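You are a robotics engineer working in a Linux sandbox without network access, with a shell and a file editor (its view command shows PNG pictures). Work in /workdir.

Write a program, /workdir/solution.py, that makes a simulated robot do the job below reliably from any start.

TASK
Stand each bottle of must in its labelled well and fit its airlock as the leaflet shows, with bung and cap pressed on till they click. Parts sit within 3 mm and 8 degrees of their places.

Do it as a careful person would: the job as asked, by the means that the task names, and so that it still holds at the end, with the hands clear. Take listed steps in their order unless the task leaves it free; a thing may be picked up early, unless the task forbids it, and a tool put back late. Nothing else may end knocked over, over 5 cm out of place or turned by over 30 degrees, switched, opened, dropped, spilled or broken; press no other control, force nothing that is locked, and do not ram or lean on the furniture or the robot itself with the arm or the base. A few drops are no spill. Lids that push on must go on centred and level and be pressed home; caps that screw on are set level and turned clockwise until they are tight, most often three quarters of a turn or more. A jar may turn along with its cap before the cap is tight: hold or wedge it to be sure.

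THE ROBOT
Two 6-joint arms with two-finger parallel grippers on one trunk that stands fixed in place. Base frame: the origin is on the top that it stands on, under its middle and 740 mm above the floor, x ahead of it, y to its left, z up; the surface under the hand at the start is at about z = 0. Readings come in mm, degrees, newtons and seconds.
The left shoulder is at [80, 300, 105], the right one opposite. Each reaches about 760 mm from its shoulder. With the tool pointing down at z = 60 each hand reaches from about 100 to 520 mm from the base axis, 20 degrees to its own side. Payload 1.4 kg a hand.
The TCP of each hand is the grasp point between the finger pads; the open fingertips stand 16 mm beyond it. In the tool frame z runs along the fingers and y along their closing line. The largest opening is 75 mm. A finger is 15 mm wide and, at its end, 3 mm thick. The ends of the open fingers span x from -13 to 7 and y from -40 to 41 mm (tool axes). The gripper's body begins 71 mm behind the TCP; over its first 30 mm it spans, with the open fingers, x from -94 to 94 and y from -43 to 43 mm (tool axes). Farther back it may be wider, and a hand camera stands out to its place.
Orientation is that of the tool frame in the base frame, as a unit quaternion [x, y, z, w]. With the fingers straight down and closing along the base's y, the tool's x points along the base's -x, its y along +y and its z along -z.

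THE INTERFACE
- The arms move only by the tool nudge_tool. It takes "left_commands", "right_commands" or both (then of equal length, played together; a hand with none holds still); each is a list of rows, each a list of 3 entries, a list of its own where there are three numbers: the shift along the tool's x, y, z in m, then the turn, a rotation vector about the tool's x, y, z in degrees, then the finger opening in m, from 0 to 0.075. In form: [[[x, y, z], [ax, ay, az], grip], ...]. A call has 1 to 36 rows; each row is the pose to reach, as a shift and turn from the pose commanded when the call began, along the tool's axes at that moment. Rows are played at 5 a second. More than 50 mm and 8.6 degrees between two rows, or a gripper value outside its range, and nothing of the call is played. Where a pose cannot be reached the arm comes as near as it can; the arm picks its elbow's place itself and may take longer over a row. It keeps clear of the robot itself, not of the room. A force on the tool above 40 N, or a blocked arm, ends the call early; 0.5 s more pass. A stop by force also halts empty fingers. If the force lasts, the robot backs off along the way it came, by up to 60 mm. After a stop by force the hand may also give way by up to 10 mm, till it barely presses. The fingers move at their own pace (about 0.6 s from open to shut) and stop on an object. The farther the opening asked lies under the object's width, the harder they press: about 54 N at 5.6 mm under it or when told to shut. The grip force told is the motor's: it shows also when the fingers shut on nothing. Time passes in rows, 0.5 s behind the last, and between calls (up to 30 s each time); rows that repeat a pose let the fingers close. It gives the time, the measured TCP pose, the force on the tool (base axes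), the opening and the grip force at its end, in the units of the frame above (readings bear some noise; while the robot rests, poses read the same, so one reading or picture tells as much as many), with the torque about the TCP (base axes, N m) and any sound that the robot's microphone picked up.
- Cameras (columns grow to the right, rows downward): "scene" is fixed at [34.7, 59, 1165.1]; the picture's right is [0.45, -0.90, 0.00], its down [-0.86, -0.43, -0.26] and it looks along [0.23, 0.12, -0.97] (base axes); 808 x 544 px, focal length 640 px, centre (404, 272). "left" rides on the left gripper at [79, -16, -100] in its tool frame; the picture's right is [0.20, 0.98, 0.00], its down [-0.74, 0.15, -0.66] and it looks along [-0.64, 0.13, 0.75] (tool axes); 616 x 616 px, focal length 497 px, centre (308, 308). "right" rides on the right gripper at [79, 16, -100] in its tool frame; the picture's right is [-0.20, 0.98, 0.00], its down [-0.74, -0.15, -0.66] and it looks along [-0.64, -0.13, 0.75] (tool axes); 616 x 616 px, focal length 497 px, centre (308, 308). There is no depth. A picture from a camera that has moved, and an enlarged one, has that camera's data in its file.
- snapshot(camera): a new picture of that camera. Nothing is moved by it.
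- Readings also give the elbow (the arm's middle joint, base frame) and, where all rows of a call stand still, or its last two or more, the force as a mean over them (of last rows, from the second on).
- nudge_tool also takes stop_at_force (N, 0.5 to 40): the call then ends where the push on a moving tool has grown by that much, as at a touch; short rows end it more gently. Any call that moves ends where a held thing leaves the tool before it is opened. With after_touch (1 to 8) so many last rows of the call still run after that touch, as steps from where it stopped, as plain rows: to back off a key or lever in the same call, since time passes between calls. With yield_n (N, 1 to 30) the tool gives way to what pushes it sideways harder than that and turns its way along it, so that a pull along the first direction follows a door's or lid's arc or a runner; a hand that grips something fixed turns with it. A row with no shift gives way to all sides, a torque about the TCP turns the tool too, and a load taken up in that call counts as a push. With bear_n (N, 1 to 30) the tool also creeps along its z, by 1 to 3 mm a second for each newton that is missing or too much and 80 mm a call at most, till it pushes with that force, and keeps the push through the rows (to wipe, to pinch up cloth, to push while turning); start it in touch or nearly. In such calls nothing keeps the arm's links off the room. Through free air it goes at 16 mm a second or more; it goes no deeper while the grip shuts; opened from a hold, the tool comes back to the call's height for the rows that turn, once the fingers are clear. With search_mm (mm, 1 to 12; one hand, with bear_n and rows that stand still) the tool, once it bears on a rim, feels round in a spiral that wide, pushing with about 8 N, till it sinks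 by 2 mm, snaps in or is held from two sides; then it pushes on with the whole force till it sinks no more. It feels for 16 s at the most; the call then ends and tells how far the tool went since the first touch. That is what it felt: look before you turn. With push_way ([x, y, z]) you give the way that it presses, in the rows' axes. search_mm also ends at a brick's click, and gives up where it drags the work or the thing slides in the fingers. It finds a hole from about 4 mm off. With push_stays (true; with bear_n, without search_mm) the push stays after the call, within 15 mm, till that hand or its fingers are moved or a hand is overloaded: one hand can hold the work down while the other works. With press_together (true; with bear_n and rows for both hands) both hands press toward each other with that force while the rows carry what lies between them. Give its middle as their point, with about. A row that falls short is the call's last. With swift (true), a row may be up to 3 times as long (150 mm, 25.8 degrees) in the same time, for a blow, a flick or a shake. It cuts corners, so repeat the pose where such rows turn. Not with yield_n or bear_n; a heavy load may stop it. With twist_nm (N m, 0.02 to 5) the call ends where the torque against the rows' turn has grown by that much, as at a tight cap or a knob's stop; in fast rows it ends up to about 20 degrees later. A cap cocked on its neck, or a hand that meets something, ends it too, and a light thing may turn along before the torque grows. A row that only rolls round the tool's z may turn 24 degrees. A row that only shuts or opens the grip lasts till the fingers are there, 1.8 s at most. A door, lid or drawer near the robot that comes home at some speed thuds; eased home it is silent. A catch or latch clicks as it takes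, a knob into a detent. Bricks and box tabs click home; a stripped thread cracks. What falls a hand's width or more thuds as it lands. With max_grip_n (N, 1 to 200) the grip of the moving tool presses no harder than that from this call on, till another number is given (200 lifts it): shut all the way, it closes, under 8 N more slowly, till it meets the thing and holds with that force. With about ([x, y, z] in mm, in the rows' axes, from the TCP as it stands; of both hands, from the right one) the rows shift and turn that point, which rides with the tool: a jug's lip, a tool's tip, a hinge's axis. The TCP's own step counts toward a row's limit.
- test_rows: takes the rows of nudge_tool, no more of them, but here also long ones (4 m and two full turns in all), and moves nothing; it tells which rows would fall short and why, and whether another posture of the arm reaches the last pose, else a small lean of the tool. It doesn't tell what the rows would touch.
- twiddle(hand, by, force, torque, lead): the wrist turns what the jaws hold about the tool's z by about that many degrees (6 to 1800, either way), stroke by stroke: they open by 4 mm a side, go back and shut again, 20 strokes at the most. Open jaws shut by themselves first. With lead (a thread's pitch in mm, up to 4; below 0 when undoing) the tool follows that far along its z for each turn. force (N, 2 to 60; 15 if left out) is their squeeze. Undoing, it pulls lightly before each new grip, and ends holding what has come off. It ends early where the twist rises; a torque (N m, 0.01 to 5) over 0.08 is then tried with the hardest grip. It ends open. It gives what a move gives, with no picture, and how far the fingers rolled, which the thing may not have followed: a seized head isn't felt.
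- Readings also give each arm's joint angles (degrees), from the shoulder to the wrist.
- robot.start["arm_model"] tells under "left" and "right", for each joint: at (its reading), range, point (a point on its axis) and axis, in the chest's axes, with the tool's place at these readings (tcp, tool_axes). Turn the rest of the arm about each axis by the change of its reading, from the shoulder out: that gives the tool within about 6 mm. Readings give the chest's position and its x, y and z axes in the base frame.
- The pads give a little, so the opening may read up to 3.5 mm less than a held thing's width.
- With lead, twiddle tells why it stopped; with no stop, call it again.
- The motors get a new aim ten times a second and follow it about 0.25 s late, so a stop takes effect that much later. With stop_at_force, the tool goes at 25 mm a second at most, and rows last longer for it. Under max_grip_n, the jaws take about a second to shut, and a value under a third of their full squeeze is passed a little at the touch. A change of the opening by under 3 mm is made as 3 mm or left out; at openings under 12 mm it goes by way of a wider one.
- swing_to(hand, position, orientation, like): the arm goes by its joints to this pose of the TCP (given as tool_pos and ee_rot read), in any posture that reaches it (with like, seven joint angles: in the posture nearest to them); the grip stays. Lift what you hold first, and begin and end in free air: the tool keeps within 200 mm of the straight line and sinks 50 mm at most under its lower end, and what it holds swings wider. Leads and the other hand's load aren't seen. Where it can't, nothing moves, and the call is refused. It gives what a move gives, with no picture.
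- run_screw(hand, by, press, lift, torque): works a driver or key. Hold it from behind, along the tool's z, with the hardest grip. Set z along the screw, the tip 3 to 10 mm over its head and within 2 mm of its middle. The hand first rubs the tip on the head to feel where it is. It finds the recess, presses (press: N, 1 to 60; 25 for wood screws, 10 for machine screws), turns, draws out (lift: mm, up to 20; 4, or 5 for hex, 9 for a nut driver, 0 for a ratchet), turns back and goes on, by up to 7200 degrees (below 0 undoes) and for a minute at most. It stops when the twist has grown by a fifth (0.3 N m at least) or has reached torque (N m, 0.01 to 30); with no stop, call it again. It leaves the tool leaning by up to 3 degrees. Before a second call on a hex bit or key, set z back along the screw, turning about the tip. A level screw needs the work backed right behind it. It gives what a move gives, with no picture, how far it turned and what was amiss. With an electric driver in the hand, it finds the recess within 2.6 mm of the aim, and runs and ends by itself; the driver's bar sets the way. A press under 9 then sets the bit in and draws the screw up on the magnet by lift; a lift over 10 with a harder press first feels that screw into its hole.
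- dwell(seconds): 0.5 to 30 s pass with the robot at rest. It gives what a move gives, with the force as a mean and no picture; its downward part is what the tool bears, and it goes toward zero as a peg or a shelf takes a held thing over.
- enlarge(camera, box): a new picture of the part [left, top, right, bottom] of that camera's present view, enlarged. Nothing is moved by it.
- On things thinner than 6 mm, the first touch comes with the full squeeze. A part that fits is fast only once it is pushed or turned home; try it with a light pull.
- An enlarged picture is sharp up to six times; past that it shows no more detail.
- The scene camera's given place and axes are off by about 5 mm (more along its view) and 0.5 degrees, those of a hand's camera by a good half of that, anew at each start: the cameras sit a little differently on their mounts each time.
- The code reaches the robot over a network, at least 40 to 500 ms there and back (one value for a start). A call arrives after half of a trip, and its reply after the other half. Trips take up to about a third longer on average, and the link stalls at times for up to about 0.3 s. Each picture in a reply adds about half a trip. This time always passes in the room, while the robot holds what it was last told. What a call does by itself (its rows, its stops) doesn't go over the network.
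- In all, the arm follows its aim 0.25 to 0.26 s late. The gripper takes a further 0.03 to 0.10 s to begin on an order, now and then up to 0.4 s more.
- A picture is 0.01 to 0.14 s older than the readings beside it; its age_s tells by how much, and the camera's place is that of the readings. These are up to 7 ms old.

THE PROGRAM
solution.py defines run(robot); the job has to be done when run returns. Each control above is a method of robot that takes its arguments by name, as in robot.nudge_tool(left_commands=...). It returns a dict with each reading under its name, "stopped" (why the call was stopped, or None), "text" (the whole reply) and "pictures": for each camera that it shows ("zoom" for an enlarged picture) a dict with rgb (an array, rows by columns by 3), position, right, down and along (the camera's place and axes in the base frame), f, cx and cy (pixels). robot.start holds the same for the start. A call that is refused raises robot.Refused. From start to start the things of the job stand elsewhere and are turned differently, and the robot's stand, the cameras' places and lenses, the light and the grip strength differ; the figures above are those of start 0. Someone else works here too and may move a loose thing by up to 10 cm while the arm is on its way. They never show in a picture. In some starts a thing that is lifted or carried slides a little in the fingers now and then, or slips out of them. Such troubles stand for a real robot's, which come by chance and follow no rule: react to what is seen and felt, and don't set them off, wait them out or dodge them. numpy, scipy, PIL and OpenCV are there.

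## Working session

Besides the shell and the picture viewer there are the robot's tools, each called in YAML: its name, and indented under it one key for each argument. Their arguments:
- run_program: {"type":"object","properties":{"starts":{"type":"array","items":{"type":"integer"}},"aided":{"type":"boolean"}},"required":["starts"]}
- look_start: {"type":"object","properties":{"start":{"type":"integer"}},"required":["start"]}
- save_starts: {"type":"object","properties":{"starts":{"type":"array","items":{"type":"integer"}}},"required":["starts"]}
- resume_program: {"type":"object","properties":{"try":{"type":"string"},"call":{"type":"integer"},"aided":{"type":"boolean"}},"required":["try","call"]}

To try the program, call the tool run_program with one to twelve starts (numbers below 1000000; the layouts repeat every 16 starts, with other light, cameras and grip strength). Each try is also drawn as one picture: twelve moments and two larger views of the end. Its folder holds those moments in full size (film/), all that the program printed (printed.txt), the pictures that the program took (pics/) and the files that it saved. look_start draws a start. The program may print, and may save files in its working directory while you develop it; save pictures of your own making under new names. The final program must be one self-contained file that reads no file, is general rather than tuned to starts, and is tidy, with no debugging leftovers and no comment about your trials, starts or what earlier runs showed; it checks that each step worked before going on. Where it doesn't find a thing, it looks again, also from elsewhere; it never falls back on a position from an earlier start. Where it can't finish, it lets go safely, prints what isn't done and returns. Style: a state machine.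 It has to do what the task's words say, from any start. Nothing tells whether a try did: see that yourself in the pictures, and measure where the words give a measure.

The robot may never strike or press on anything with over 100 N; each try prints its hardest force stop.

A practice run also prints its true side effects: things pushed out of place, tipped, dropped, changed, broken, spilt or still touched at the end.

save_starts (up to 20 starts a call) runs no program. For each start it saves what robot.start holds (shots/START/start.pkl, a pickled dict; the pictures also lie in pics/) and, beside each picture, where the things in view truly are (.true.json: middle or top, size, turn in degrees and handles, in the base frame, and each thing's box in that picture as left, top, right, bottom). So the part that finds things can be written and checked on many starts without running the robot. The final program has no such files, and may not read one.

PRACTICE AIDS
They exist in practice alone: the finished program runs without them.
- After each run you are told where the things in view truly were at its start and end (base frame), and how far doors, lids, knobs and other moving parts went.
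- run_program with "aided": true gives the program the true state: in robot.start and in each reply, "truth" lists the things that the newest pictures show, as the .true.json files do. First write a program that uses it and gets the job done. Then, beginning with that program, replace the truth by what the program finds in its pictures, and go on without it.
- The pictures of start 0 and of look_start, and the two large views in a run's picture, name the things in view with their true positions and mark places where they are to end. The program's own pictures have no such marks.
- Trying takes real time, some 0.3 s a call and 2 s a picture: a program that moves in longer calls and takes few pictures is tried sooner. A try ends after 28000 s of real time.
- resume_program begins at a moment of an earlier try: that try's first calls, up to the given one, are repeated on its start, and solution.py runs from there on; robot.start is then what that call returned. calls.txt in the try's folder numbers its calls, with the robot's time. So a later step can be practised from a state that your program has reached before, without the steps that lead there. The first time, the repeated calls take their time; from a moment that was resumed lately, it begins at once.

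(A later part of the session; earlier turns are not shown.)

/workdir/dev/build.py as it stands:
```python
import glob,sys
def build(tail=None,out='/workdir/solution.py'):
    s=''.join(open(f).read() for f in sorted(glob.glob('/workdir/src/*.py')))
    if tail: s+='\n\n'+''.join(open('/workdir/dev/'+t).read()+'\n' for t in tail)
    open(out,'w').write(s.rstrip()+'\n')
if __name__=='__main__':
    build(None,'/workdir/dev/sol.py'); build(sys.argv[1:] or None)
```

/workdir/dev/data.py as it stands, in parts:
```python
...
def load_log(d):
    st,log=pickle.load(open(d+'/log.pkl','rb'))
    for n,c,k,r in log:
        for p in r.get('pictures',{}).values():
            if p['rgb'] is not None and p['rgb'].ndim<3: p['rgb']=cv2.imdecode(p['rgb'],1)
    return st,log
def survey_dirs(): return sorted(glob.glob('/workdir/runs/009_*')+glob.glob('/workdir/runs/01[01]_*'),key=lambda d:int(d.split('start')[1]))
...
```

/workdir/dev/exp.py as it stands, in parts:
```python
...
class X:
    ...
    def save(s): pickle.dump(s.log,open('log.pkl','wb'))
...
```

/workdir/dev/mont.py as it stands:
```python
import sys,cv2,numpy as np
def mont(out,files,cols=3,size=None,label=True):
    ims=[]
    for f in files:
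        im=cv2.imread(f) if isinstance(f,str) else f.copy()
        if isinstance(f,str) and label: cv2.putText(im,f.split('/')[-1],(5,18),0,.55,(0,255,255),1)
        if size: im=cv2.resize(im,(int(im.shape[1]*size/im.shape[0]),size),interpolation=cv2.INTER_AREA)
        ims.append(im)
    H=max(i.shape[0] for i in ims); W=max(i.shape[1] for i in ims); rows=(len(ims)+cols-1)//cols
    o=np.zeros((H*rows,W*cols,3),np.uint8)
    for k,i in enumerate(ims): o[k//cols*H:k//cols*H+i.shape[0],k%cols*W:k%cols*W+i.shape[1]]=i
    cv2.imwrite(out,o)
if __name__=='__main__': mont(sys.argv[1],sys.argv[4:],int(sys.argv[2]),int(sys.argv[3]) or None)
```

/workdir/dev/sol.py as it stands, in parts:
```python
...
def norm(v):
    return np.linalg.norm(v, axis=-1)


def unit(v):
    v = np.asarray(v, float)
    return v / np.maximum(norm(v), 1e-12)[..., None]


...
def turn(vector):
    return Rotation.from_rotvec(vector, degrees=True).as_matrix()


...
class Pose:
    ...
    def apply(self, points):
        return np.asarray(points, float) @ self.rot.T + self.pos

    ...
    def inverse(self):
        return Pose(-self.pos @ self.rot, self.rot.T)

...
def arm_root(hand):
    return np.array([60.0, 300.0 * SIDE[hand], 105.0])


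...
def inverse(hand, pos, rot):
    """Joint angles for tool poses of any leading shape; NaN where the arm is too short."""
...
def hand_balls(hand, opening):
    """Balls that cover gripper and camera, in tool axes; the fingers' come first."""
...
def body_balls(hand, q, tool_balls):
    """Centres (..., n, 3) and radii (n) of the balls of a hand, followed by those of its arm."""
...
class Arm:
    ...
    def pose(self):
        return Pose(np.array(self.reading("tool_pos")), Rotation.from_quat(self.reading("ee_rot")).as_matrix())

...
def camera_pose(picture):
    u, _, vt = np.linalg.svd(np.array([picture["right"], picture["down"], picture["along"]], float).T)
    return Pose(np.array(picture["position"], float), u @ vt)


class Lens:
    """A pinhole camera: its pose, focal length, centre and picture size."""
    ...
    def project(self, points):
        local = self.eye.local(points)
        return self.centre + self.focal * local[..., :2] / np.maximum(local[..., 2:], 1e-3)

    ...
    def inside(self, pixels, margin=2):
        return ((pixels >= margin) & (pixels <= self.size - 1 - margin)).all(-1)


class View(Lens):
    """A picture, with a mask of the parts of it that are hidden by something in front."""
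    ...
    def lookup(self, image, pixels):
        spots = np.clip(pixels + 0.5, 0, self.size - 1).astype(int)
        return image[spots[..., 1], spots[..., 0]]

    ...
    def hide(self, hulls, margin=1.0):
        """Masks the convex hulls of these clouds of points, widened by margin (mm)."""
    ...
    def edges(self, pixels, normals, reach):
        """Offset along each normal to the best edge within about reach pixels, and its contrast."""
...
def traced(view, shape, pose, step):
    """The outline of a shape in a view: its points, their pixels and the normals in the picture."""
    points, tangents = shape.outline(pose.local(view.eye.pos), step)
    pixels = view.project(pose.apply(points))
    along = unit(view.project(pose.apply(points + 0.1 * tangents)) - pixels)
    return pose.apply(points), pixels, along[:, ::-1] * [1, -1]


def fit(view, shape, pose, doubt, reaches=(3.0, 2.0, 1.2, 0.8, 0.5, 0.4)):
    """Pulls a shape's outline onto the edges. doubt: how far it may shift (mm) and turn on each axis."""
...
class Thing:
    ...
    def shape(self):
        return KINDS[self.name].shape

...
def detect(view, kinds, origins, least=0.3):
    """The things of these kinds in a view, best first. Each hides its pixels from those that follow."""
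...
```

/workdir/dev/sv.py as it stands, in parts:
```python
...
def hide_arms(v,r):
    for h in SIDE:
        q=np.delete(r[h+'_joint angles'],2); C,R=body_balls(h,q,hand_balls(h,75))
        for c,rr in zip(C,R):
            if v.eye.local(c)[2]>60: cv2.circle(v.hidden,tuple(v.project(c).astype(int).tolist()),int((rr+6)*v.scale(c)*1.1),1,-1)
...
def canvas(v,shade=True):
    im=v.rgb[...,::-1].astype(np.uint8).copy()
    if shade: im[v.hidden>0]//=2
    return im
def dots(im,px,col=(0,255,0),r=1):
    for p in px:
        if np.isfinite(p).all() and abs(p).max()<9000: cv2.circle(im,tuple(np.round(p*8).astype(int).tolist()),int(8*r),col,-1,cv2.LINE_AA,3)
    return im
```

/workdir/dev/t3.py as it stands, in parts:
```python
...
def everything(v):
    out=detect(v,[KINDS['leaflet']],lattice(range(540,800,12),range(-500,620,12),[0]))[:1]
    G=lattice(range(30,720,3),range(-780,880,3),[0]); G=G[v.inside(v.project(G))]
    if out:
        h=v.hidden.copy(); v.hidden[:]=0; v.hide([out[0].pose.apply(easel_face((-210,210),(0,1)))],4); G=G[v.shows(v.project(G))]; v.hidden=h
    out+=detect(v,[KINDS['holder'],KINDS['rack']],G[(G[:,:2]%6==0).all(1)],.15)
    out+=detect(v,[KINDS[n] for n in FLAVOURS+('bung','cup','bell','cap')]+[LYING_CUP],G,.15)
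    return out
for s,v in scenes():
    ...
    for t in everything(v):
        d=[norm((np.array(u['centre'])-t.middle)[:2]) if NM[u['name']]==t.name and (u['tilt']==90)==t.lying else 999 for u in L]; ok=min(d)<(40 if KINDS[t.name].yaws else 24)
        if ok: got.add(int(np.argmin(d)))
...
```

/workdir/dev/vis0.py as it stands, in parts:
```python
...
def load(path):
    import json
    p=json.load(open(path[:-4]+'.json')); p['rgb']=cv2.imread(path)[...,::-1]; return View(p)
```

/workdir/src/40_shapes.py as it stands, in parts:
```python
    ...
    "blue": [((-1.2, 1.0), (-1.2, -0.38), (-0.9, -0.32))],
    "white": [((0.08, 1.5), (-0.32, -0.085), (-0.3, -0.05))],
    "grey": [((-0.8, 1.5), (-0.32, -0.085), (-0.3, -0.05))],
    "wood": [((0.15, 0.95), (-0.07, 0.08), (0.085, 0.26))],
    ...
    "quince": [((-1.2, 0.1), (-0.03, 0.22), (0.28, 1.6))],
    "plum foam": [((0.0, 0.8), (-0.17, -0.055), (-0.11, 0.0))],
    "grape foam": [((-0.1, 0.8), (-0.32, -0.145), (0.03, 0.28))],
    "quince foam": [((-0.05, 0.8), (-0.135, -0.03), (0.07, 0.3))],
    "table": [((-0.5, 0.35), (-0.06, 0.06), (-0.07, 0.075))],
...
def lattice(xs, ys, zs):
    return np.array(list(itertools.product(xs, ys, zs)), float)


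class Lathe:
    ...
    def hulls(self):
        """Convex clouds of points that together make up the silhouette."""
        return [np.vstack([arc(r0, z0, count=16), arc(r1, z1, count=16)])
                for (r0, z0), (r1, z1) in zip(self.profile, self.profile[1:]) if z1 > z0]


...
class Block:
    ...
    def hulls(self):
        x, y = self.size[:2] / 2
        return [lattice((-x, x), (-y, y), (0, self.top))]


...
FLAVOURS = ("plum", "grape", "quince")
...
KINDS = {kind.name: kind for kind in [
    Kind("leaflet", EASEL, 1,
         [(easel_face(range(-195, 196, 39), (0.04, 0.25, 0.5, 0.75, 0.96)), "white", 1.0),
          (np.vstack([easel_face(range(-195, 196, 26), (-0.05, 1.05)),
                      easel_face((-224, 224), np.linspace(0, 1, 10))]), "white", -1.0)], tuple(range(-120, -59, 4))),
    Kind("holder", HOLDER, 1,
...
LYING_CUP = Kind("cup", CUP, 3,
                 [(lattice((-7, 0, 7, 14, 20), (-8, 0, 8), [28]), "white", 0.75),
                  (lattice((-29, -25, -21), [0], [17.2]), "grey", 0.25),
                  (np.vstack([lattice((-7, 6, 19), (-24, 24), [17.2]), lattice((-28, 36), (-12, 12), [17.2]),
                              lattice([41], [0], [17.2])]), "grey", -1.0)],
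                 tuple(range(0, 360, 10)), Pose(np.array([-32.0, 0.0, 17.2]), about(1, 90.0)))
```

View /workdir/v/a.png

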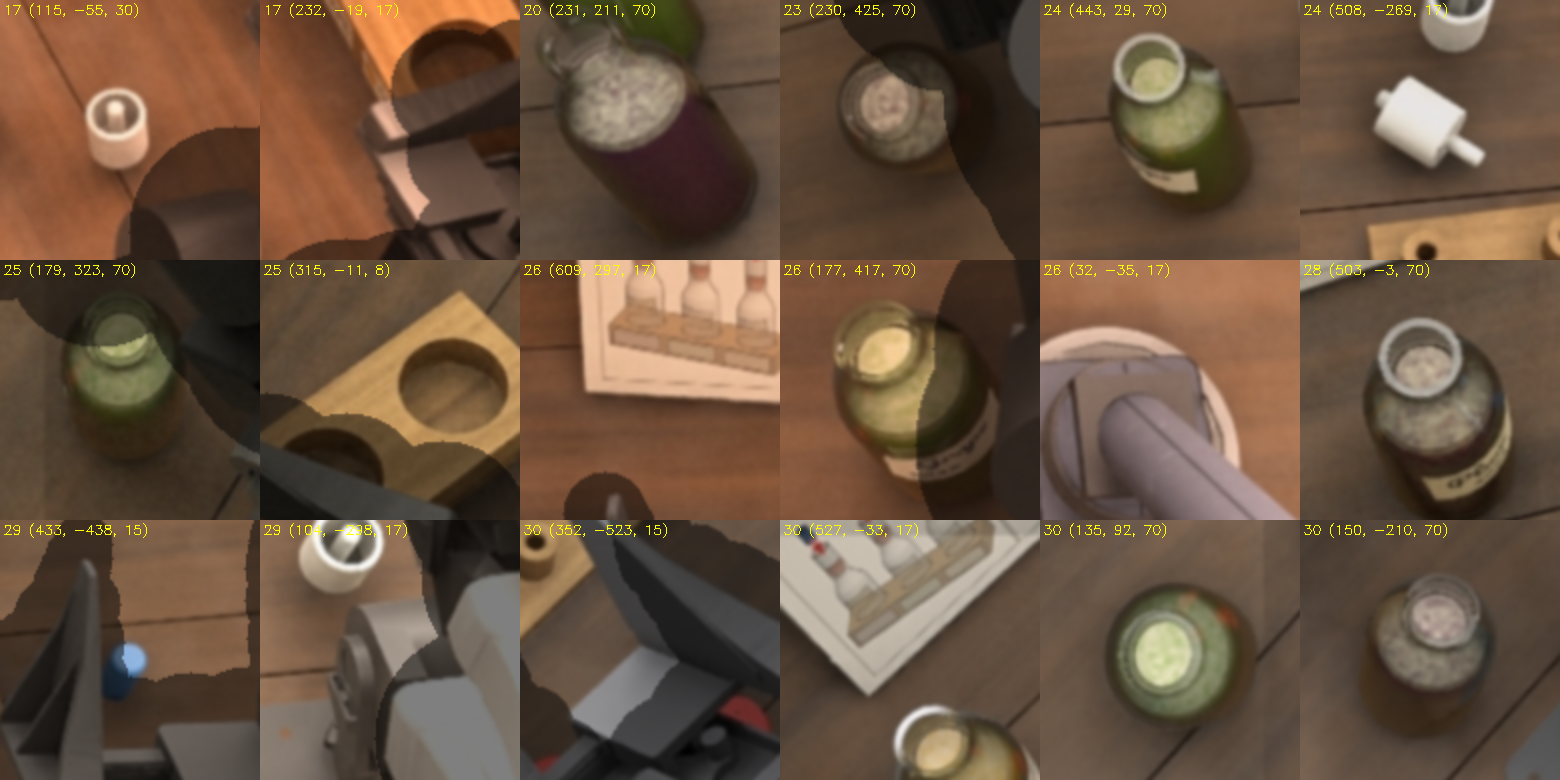

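```bash
cd /workdir; python3 - <<'E'
s=open('src/40_shapes.py').read()
s=s.replace('"plum foam": [((0.0, 0.8), (-0.17, -0.055), (-0.11, 0.0))]','"plum foam": [((-0.45, 0.8), (-0.2, -0.05), (-0.13, 0.035))]')
s=s.replace('"grape foam": [((-0.1, 0.8), (-0.32, -0.145), (0.03, 0.28))]','"grape foam": [((-0.5, 0.8), (-0.4, -0.14), (0.04, 0.4))]')
s=s.replace('"quince foam": [((-0.05, 0.8), (-0.135, -0.03), (0.07, 0.3))]','"quince foam": [((-0.4, 0.8), (-0.135, -0.03), (0.08, 0.4))]')
s=s.replace('''lattice([41], [0], [17.2])]), "grey", -1.0)]''','''lattice([41], [0], [17.2])]), "grey", -1.6)]''')
s=s.replace('"white": [((0.08, 1.5), (-0.32, -0.085), (-0.3, -0.05))]','"white": [((0.08, 1.5), (-0.32, -0.075), (-0.3, -0.04))]').replace('"grey": [((-0.8, 1.5), (-0.32, -0.085), (-0.3, -0.05))]','"grey": [((-0.8, 1.5), (-0.32, -0.075), (-0.3, -0.04))]')
open('src/40_shapes.py','w').write(s)
s=open('dev/sv.py').read()
s=s.replace("C,R=body_balls(h,q,hand_balls(h,75))","C,R=body_balls(h,q,hand_balls(h,75)); C=np.vstack([C,arm_root(h),arm_root(h)-[0,0,60],[0,0,20]]); R=np.r_[R,50,45,55]").replace("(rr+6)","(rr+10)")
open('dev/sv.py','w').write(s)
s=open('dev/t3.py').read()
s=s.replace("""    out+=detect(v,[KINDS[n] for n in FLAVOURS+('bung','cup','bell','cap')]+[LYING_CUP],G,.15)
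""","""    B=detect(v,[KINDS[n] for n in FLAVOURS],G,.15); out+=B; h=v.hidden.copy()
    for b in B:
        if b.quality>.3: v.hide(b.hulls(),2)
    out+=detect(v,[KINDS[n] for n in ('bung','cup','bell','cap')]+[LYING_CUP],G,.15); v.hidden=h
""").replace("(u['tilt']==90)","(abs(u['tilt'])>45)")
open('dev/t3.py','w').write(s)
E
python3 dev/build.py; python3 dev/t3.py | grep -v -e "'?'" -e leaflet -e "cap'"
```

```text
2.1635348796844482
('bell', 'miss') 1 [(30, [352.0, -523.0])]
('bell', True) 41 [(0.6, 22, [191, -44]), (0.68, 29, [179, -24]), (0.71, 23, [579, 190]), (0.71, 24, [278, -117]), (0.71, 26, [163, 21]), (0.72, 27, [381, -448]), (0.75, 23, [271, -31])]
('bung', True) 42 [(0.27, 31, [206, 731]), (0.75, 22, [93, 567]), (0.77, 26, [118, 492]), (0.78, 28, [258, 269]), (0.78, 29, [175, 213]), (0.79, 23, [213, 541]), (0.8, 23, [397, 308])]
('cup', 'miss') 2 [(18, [501.0, -98.0]), (17, [115.0, -55.0])]
('cup', False) 2 [(0.23, 27, [54, -378]), (0.17, 20, [582, 177])]
('cup', True) 37 [(0.5, 18, [124, -183]), (0.65, 27, [156, -68]), (0.67, 29, [522, 58]), (0.69, 26, [165, -48]), (0.7, 16, [316, -244]), (0.72, 19, [304, -579]), (0.74, 16, [165, -77])]
('cupL', False) 45 [(0.55, 17, [110, -55]), (0.45, 30, [527, -33]), (0.44, 27, [84, -370]), (0.38, 31, [168, 112]), (0.38, 18, [522, -81]), (0.36, 25, [577, 59]), (0.35, 23, [238, 435])]
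('cupL', True) 4 [(0.53, 16, [529, -225]), (0.84, 31, [436, 157]), (0.86, 23, [359, -34]), (0.87, 24, [508, -269])]
('grape', True) 14 [(0.21, 25, [176, 329]), (0.33, 30, [135, 92]), (0.4, 24, [450, 26]), (0.42, 28, [348, 374]), (0.46, 19, [109, 60]), (0.49, 16, [487, 434]), (0.5, 22, [318, 643])]
('holder', 'miss') 1 [(16, [294.0, 241.0])]
('holder', True) 14 [(0.53, 21, [251, -40]), (0.57, 22, [348, 191]), (0.58, 28, [282, -23]), (0.6, 29, [286, 55]), (0.64, 26, [307, 203]), (0.66, 31, [210, 227]), (0.72, 19, [203, -121])]
('plum', 'miss') 1 [(23, [230.0, 425.0])]
('plum', False) 21 [(0.23, 26, [243, -475]), (0.21, 28, [327, -673]), (0.2, 25, [187, -557]), (0.19, 28, [272, -678]), (0.18, 25, [558, 13]), (0.18, 19, [519, -186]), (0.17, 25, [373, -648])]
('plum', True) 12 [(0.4, 25, [439, 429]), (0.41, 30, [150, -210]), (0.43, 28, [492, -3]), (0.45, 24, [384, 222]), (0.48, 27, [500, 156]), (0.49, 18, [408, 87]), (0.51, 20, [230, 211])]
('quince', True) 15 [(0.33, 25, [461, 56]), (0.41, 21, [197, 124]), (0.45, 27, [460, -82]), (0.47, 23, [519, 334]), (0.48, 16, [307, 494]), (0.52, 17, [486, -2]), (0.53, 30, [434, -3])]
('rack', False) 3 [(0.61, 16, [289, 279]), (0.21, 25, [308, -25]), (0.21, 18, [489, -29])]
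('rack', True) 12 [(0.6, 31, [414, 6]), (0.66, 30, [439, -528]), (0.94, 16, [443, -229]), (0.95, 19, [437, -526]), (0.95, 21, [442, -307]), (0.95, 29, [427, -265]), (0.96, 17, [433, -270])]
```

```bash
cd /workdir; cat > dev/fing.py <<'E'
from sv import *
import pickle
from scipy.optimize import least_squares
def shots():
    out=[]
    for d in data.survey_dirs():
        st,log=data.load_log(d); rd=st; per={'left':[],'right':[]}
        for n,c,k,r in log[:14]:
            if 'left_tool_pos' in r: rd=r
            elif c=='snapshot':
                h=k['camera']; tool=Pose(np.array(rd[h+'_tool_pos']),Rotation.from_quat(rd[h+'_ee_rot']).as_matrix()); p=r['pictures'][h]
                per[h].append((p,tool.inverse()@camera_pose(p),rd[h+'_opening']))
        out+=[(d[-2:],h,x) for h,x in per.items()]
    return out
if __name__=='__main__':
    S=shots()
    for s,h,x in S[:8]: print(s,h,[ (m.pos,o) for p,m,o in x][::2],x[0][1].rot[:,2].round(4),x[0][1].rot[:,0].round(4),x[0][0]['f'])
E
python3 dev/fing.py
```

```text
16 left [(array([ 77.87, -14.6 , -99.84]), 74.9), (array([ 78.27, -14.63, -99.52]), 0.0)] [-0.64  0.13  0.76] [0.2  0.98 0.  ] 496.7
16 right [(array([  78.28,   16.98, -100.61]), 74.9), (array([  78.73,   17.06, -100.03]), 0.0)] [-0.64 -0.13  0.76] [-0.2   0.98  0.  ] 496.7
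17 left [(array([  79.4 ,  -17.09, -101.23]), 75.1), (array([  79.94,  -17.24, -101.31]), 0.0)] [-0.64  0.13  0.75] [0.2  0.98 0.  ] 496.7
17 right [(array([  78.42,   15.88, -100.48]), 75.1), (array([  78.43,   16.09, -100.62]), 0.0)] [-0.64 -0.13  0.75] [-0.2   0.98  0.  ] 496.7
18 left [(array([ 77.2 , -17.05, -98.75]), 75.0), (array([ 77.09, -16.72, -99.22]), 0.0)] [-0.64  0.13  0.75] [ 0.2   0.98 -0.  ] 496.7
18 right [(array([ 78.29,  16.14, -99.98]), 75.0), (array([  77.97,   16.49, -100.28]), 0.0)] [-0.64 -0.13  0.75] [-0.2   0.98 -0.  ] 496.7
19 left [(array([  79.14,  -14.95, -100.71]), 74.9), (array([  79.06,  -15.1 , -100.89]), 0.0)] [-0.64  0.13  0.75] [ 0.2   0.98 -0.  ] 496.7
19 right [(array([  78.79,   16.33, -100.7 ]), 74.9), (array([  78.96,   16.2 , -100.57]), 0.0)] [-0.64 -0.13  0.75] [-0.2   0.98 -0.  ] 496.7
```

```bash
cd /workdir; cat > dev/fing2.py <<'E'
from fing import *
S=shots()
x=[x for s,h,x in S if s=='20' and h=='left'][0]; k=616/560
def tri(obs):
    def res(p): return np.concatenate([View(x[i][0],x[0][1]).project([p[0],sg*(p[1]+x[i][2]/2),p[2]])-np.array(uv)*k for i,sg,uv in obs])
    r=least_squares(res,[0,5,0]); return r.x,abs(r.fun).max().round(1)
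print('tip',tri([(0,-1,(160,188)),(0,1,(409,233)),(1,-1,(220,199)),(1,1,(357,223)),(2,1,(291,211))]))
print('knee',tri([(0,-1,(118,243)),(0,1,(452,293)),(1,-1,(185,254)),(1,1,(393,283)),(2,-1,(267,268)),(2,1,(316,272))]))
print('corner',tri([(1,-1,(47,376)),(1,1,(492,407)),(2,-1,(167,388)),(2,1,(402,405))]))
print('back',tri([(0,1,(393,256)),(1,1,(343,250))]))
print('rack',tri([(0,1,(305,460)),(1,1,(207,449)),(2,1,(87,434))]))
v=View(x[0][0],x[0][1])
for uv in[(378,455),(385,330),(388,290),(393,256)]:
    d=v.eye.rot@np.r_[(np.array(uv)*k-v.centre)/v.focal,1]; print(v.eye.pos+d*(37.5-v.eye.pos[1])/d[1])
ims=[]
for s,h,x in S[8:10]+S[18:20]:
    p=x[0][0]; ims.append(cv2.resize(p['rgb'][170:400,60:560,::-1],None,fx=2,fy=2,interpolation=cv2.INTER_CUBIC))
mont('v/a.png',[np.clip(i*1.5,0,255).astype(np.uint8) for i in ims],2)
E
python3 dev/fing2.py
```

```text
tip (array([14.1 , -1.55,  4.  ]), np.float64(13.0))
knee (array([ 13.39,   3.79, -19.56]), np.float64(19.8))
corner (array([ 11.09,  20.72, -52.38]), np.float64(14.8))
back (array([-6.94,  4.58, 20.74]), np.float64(1.3))
rack (array([  3.75, -32.23, -59.89]), np.float64(2.4))
[-36.05  37.5  -35.33]
[-15.46  37.5   -5.75]
[-7.82 37.5   4.16]
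[ 0.19 37.5  11.26]
```

View /workdir/v/a.png

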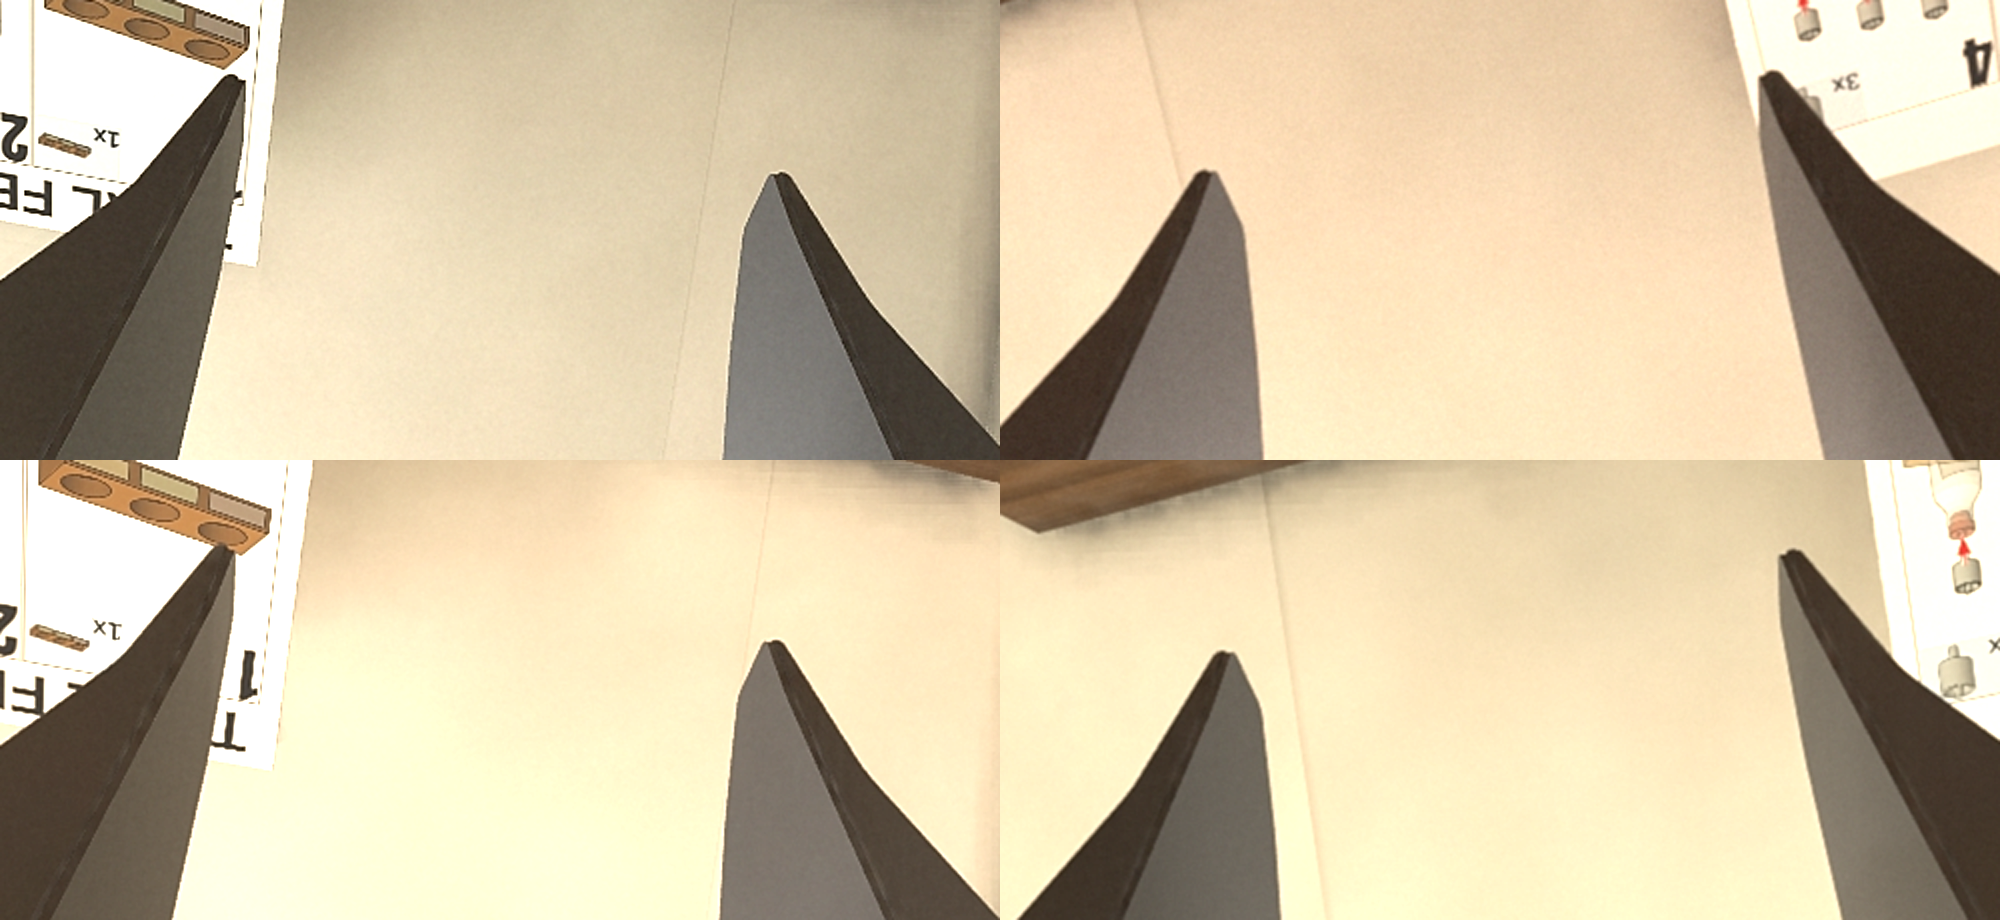

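```bash
cd /workdir; cat > dev/fing3.py <<'E'
from fing import *
S=shots()
V=np.array([[5,2.5,15],[7,6,-8],[7,24,-48],[5,0,15],[-3,0,15],[-14,0,-3],[-40,0,-36]],float)
SEG=[(0,1,12),(1,2,14),(3,4,4),(4,5,8),(5,6,10),(3,0,1)]
def model(V,o):
    P=[];T=[];Sg=[]
    for sg in(1,-1):
        for a,b,n in SEG:
            if o<10 and a>=3 and b!=0: continue
            t=(np.arange(n)+.5)/n*(.9 if b in(2,6) else 1)
            P.append((V[a]+t[:,None]*(V[b]-V[a])+[0,o/2,0])*[1,sg,1]); T.append(np.tile(unit(V[b]-V[a])*[1,sg,1],(n,1))); Sg+=[sg*(1 if b<3 else -1)]*n
    return np.vstack(P),np.vstack(T),np.array(Sg)
VS=[[View(p,x[0][1]) for p,m,o in x] for s,h,x in S]
X=np.zeros((len(S),6))
def place(P,x): return P@turn(x[3:]).T+x[:3]
def nrm(v,P,T,Sg):
    uv=v.project(P); t=unit(v.project(P+.1*T)-uv); return uv,t[:,::-1]*[1,-1]*Sg[:,None]
for i,(s,h,x) in enumerate(S):
    G=lattice(np.arange(-9,9.1,1.5),np.arange(-9,9.1,1),np.arange(-9,9.1,1.5)); sc=0
    for v,(p,m,o) in zip(VS[i],x):
        P,T,Sg=model(V,o); uv,n=nrm(v,P,T,Sg); g=cv2.GaussianBlur(np.log(v.rgb.mean(2)+20),(0,0),2.5); U=v.project(P+G[:,None])
        sc=sc+(v.lookup(g,U+4*n)-v.lookup(g,U-4*n)).mean(1)
    X[i,:3]=G[(sc-.002*(G**2).sum(1)).argmax()]
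print(X[:,:3].mean(0),X[:,:3].std(0))
free=np.ones((7,3),bool); free[3:,1]=False; V0=V.copy()
for reach in(14,10,8,6,4,3,2,2):
    D=[]
    for i,(s,h,x) in enumerate(S):
        for v,(p,m,o) in zip(VS[i],x):
            P,T,Sg=model(V,o); P=place(P,X[i]); uv,n=nrm(v,P,T,Sg); e,c=v.edges(uv,n,reach); D.append((i,v,o,uv+e[:,None]*n,n,np.clip(c/.08,0,1)*v.inside(uv,8)))
    def res(z):
        W=V.copy(); W[free]=z[:free.sum()]; Y=z[free.sum():].reshape(-1,6); M={}
        out=[]
        for i,v,o,E,n,w in D:
            if o not in M: M[o]=model(W,o)[0]
            r=((v.project(place(M[o],Y[i]))-E)*n).sum(1)*w; f=reach/4; out.append(np.sign(r)*f*np.sqrt(np.log1p((r/f)**2)))
        return np.concatenate(out+[(Y/[3,3,3,.35,.35,.35]).ravel()*.7,(W-V0)[free]*.1])
    r=least_squares(res,np.r_[V[free],X.ravel()],max_nfev=4); V[free]=r.x[:free.sum()]; X=r.x[free.sum():].reshape(-1,6)
    print(reach,np.median(abs(r.fun)))
print(V); print('mean',X.mean(0),'std',X.std(0)); print(X[::2].mean(0),X[1::2].mean(0))
np.save('dev/fingX.npy',X)
ims=[]
for i in(8,19):
    for v,(p,m,o) in zip(VS[i],S[i][2]): ims.append(dots(canvas(v),v.project(place(model(V,o)[0],X[i])))[150:540])
mont('v/a.png',ims,3)
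E
time python3 dev/fing3.py
```

```text
[ 0.47  0.09 -4.97] [1.74 2.55 2.  ]
14 0.8733838556009041
10 0.5165005969091703
8 0.4605498275026974
6 0.4153075412708134
4 0.28943450225703543
3 0.2108129752150161
2 0.14661307944437657
2 0.1481987756851934
[[  8.47   9.38 -22.14]
 [  8.45   8.24 -19.39]
 [  8.56  10.03 -23.91]
 [  7.56   0.    14.75]
 [ -4.62   0.    15.41]
 [-18.93   0.    -0.89]
 [-63.92   0.   -80.77]]
mean [-0.12  0.05 -0.39  0.01 -0.    0.01] std [1.9  2.51 2.31 0.64 0.08 0.38]
[ 0.51 -0.12 -0.46 -0.6  -0.01 -0.29] [-0.75  0.22 -0.31  0.61  0.    0.32]
real	0m34.216s
user	0m40.404s
sys	0m0.748s
```

View /workdir/v/a.png

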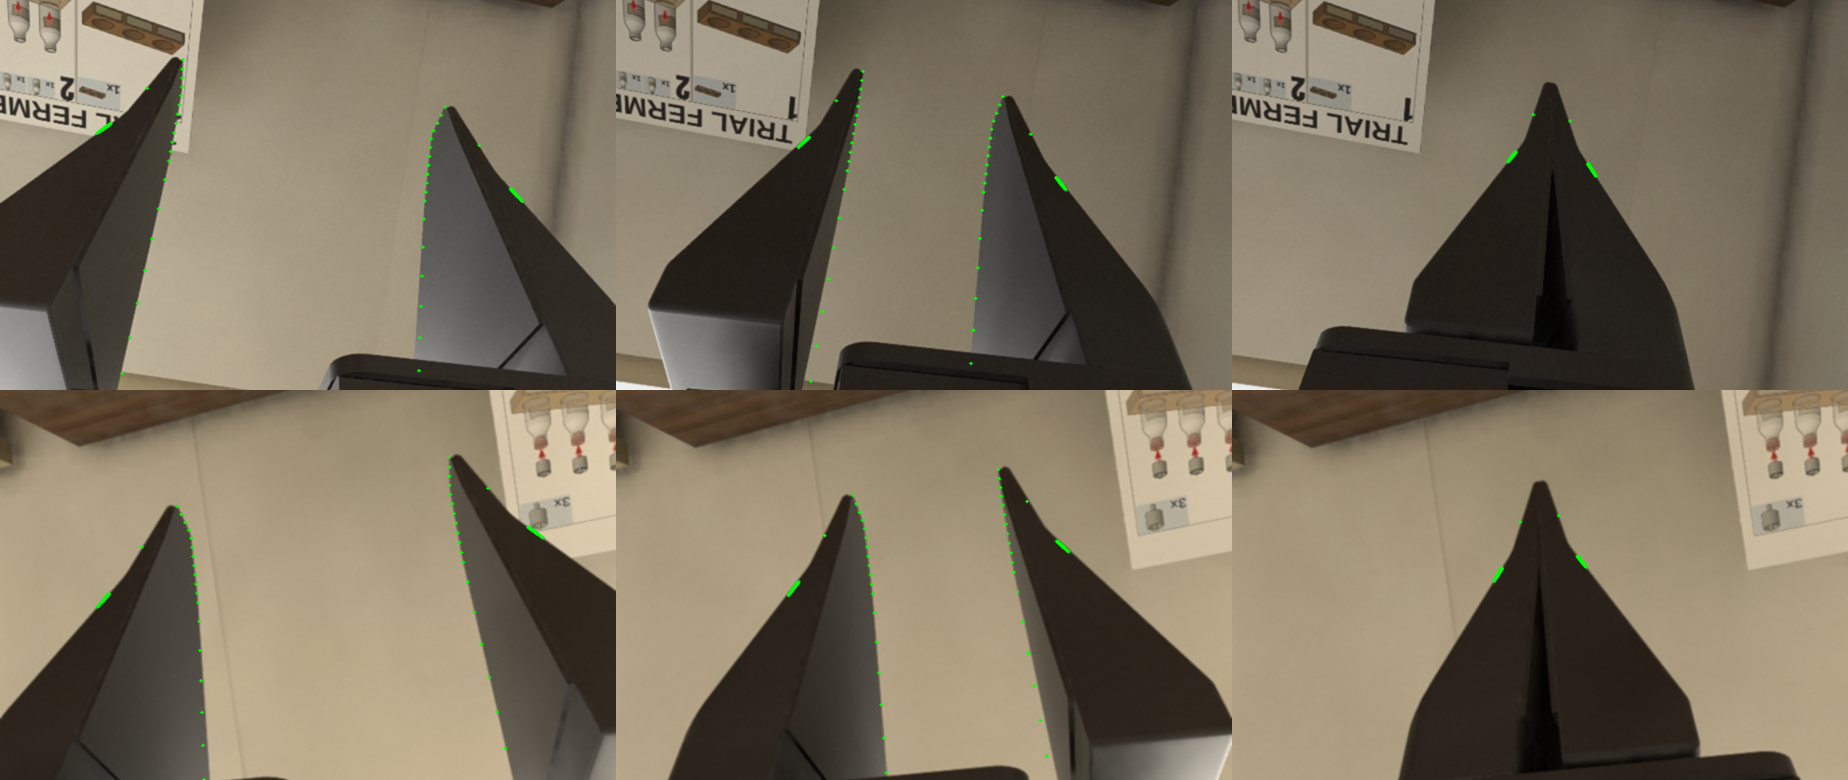

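```bash
cd /workdir; sed -i 's/^V=np.array.*/V=np.array([[7,2.2,14],[8,5.5,-12],[8,24,-52],[6.5,0,15.5],[-4,0,15.5],[-17,0,-1],[-38,1,-32]],float)/; s/^free=np.ones.*/free=np.ones((7,3),bool); free[3:5,1]=False; free[[0,2,6],2]=False; V0=V.copy()/; s/(W-V0)\[free\]\*.1/(W-V0)[free]*1./; s/SEG=.*/SEG=[(0,1,12),(1,2,14),(3,4,5),(4,5,8),(5,6,10)]/' dev/fing3.py; python3 dev/fing3.py
```

```text
[ 0.05  0.06 -1.92] [1.89 2.61 2.29]
14 0.587866435912784
10 0.5084470054223986
8 0.46881564985226987
6 0.4148080461559228
4 0.3371224034800573
3 0.29737985077689366
2 0.26539294619304554
2 0.2597250238105262
[[  8.17   1.74  14.  ]
 [  8.8    6.56 -15.15]
 [ 10.23  21.15 -52.  ]
 [  6.34   0.    14.96]
 [ -4.05   0.    15.01]
 [-16.31  -0.16   0.47]
 [-43.96   1.48 -32.  ]]
mean [-0.72  0.05 -0.2   0.    0.06  0.01] std [1.89 2.51 2.34 0.6  0.15 0.35]
[-0.1  -0.11 -0.27 -0.55  0.04 -0.24] [-1.34  0.22 -0.13  0.56  0.07  0.27]
```

View /workdir/v/a.png

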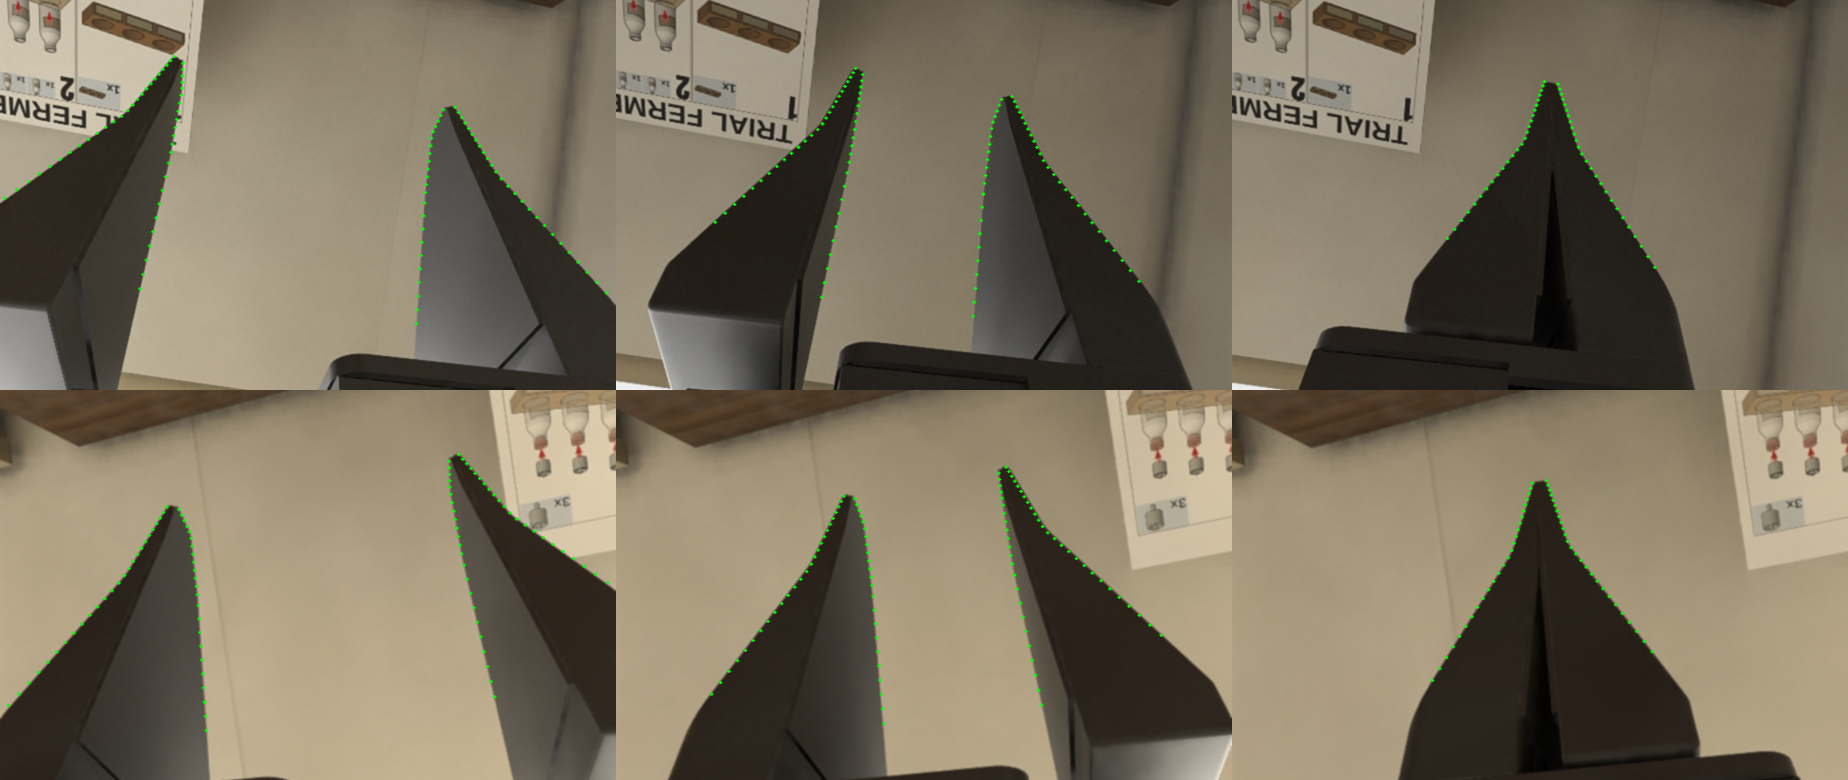

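```bash
cd /workdir; cat > src/60_cameras.py <<'E'
class Fingers:
    """The edges of both open fingers as the hand's camera sees them, in tool axes."""

    OUTER = np.array([[8.2, 1.7, 14.0], [8.8, 6.6, -15.2], [10.2, 21.2, -52.0]])
    INNER = np.array([[6.3, 0.0, 15.0], [-4.0, 0.0, 15.0], [-16.3, -0.2, 0.5], [-44.0, 1.5, -32.0]])
    radius, top = 50.0, 0.0

    def __init__(self, opening):
        self.opening = opening

    def both(self, points):
        return [(points + [0, self.opening / 2, 0]) * [1, sign, 1] for sign in (1, -1)]

    def outline(self, eye, step):
        """Tangents run so that the picture's normals point from the fingers into the open."""
        points, tangents = [], []
        for line, sense in ((self.OUTER[:2], 1), (self.INNER, -1)):
            for corners, sign in zip(self.both(line), (sense, -sense)):
                for a, b in zip(corners, corners[1:]):
                    points.append(a + np.linspace(0.08, 0.85, 10)[:, None] * (b - a))
                    tangents.append(np.tile(sign * unit(b - a), (10, 1)))
        return np.vstack(points), np.vstack(tangents)

    def hulls(self):
        tip = np.vstack([self.OUTER[:2], self.INNER[:3], [[-29, 0, -15], [-29, 6.6, -15], [8.8, 0, -15]]])
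        root = np.vstack([tip[[1, 5, 6, 7]], lattice((-70, 11), (0, 27), (-62, -72))])
        return self.both(tip) + self.both(root) + [lattice((-90, 8), (-75, 75), (-58, -90))]


class HandCamera:
    """A hand's camera. Its views are placed by the arm's readings, so what it measures relative to
    the tool is exact even where the readings are off."""

    def __init__(self, arm):
        picture = arm.link.readings["pictures"][arm.hand]
        self.arm = arm
        self.told = self.mount = arm.pose.inverse() @ camera_pose(picture)
        self.optics = picture["f"], (picture["cx"] - 0.5, picture["cy"] - 0.5), picture["rgb"].shape[1::-1]
        self.tint = None

    def lens(self, tool):
        return Lens(tool @ self.mount, *self.optics)

    def frame(self, points):
        """The square part of the picture that holds these points."""
        lens = self.lens(self.arm.pose)
        pixels = np.clip(lens.project(points), 0, lens.size)
        side = int(np.clip(np.ptp(pixels, axis=0).max(), lens.size[0] / 6 + 1, lens.size[0]))
        corner = np.clip((pixels.max(0) + pixels.min(0) - side) / 2, 0, lens.size - side).astype(int)
        return [*corner, *(corner + side)] if side < 0.9 * lens.size[0] else None

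    def look(self, points=None):
        picture = self.arm.link.picture(self.arm.hand, None if points is None else self.frame(points))
        tool = camera_pose(picture) @ self.told.inverse()
        view = View(picture, tool @ self.mount)
        view.tool, view.tint = tool, self.tint
        view.doubt = np.array([10, 10, 8, 3, 3, 8])
        view.hide([tool.apply(cloud) for cloud in Fingers(self.arm.opening).hulls()], 0.7)
        return view

    def calibrate(self):
        """Finds how the camera sits on its mount from the outline of the open fingers."""
        view = View(self.arm.link.picture(self.arm.hand), self.told)
        fingers = Fingers(self.arm.opening)
        points, _, normals = traced(view, fingers, Pose(np.zeros(3)), 1.0)
        shifts = lattice(np.arange(-9, 9.1, 1.5), np.arange(-9, 9.1, 1.0), np.arange(-9, 9.1, 1.5))
        pixels = view.project(points + shifts[:, None])
        light = cv2.GaussianBlur(np.log(view.rgb.mean(2) + 20), (0, 0), 2.0)
        contrast = (view.lookup(light, pixels + 3 * normals) - view.lookup(light, pixels - 3 * normals)).mean(1)
        guess = Pose(shifts[(contrast - 0.001 * norm(shifts) ** 2).argmax()])
        result = fit(view, fingers, guess, [3, 3, 3, 0.1, 0.1, 0.1], (1.5, 1.0, 0.7, 0.5))
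        if result.support > 0.6:
            self.mount = result.pose.inverse() @ self.told
        return result.support > 0.6


E
cat > dev/t5.py <<'E'
from fing import *
import types
S=shots(); X=np.load('dev/fingX.npy'); E=[]
for i,(s,h,x) in enumerate(S):
    c=HandCamera.__new__(HandCamera); c.told=c.mount=x[0][1]; c.arm=types.SimpleNamespace(hand=h,opening=x[0][2],link=types.SimpleNamespace(picture=lambda h:x[0][0]))
    ok=c.calibrate(); p=c.told@c.mount.inverse(); E.append(p.apply([0,0,10])-(turn(X[i,3:])@[0,0,10]+X[i,:3]))
    if not ok or abs(E[-1]).max()>1: print(s,h,ok,E[-1])
E=np.array(E); print(E[::2].mean(0),E[1::2].mean(0),E[::2].std(0),E[1::2].std(0))
E
python3 dev/build.py; python3 dev/t5.py | head -20
```

```text
[-0.03  0.06 -0.14] [-0.06 -0.07 -0.15] [0.09 0.09 0.17] [0.09 0.06 0.13]
```

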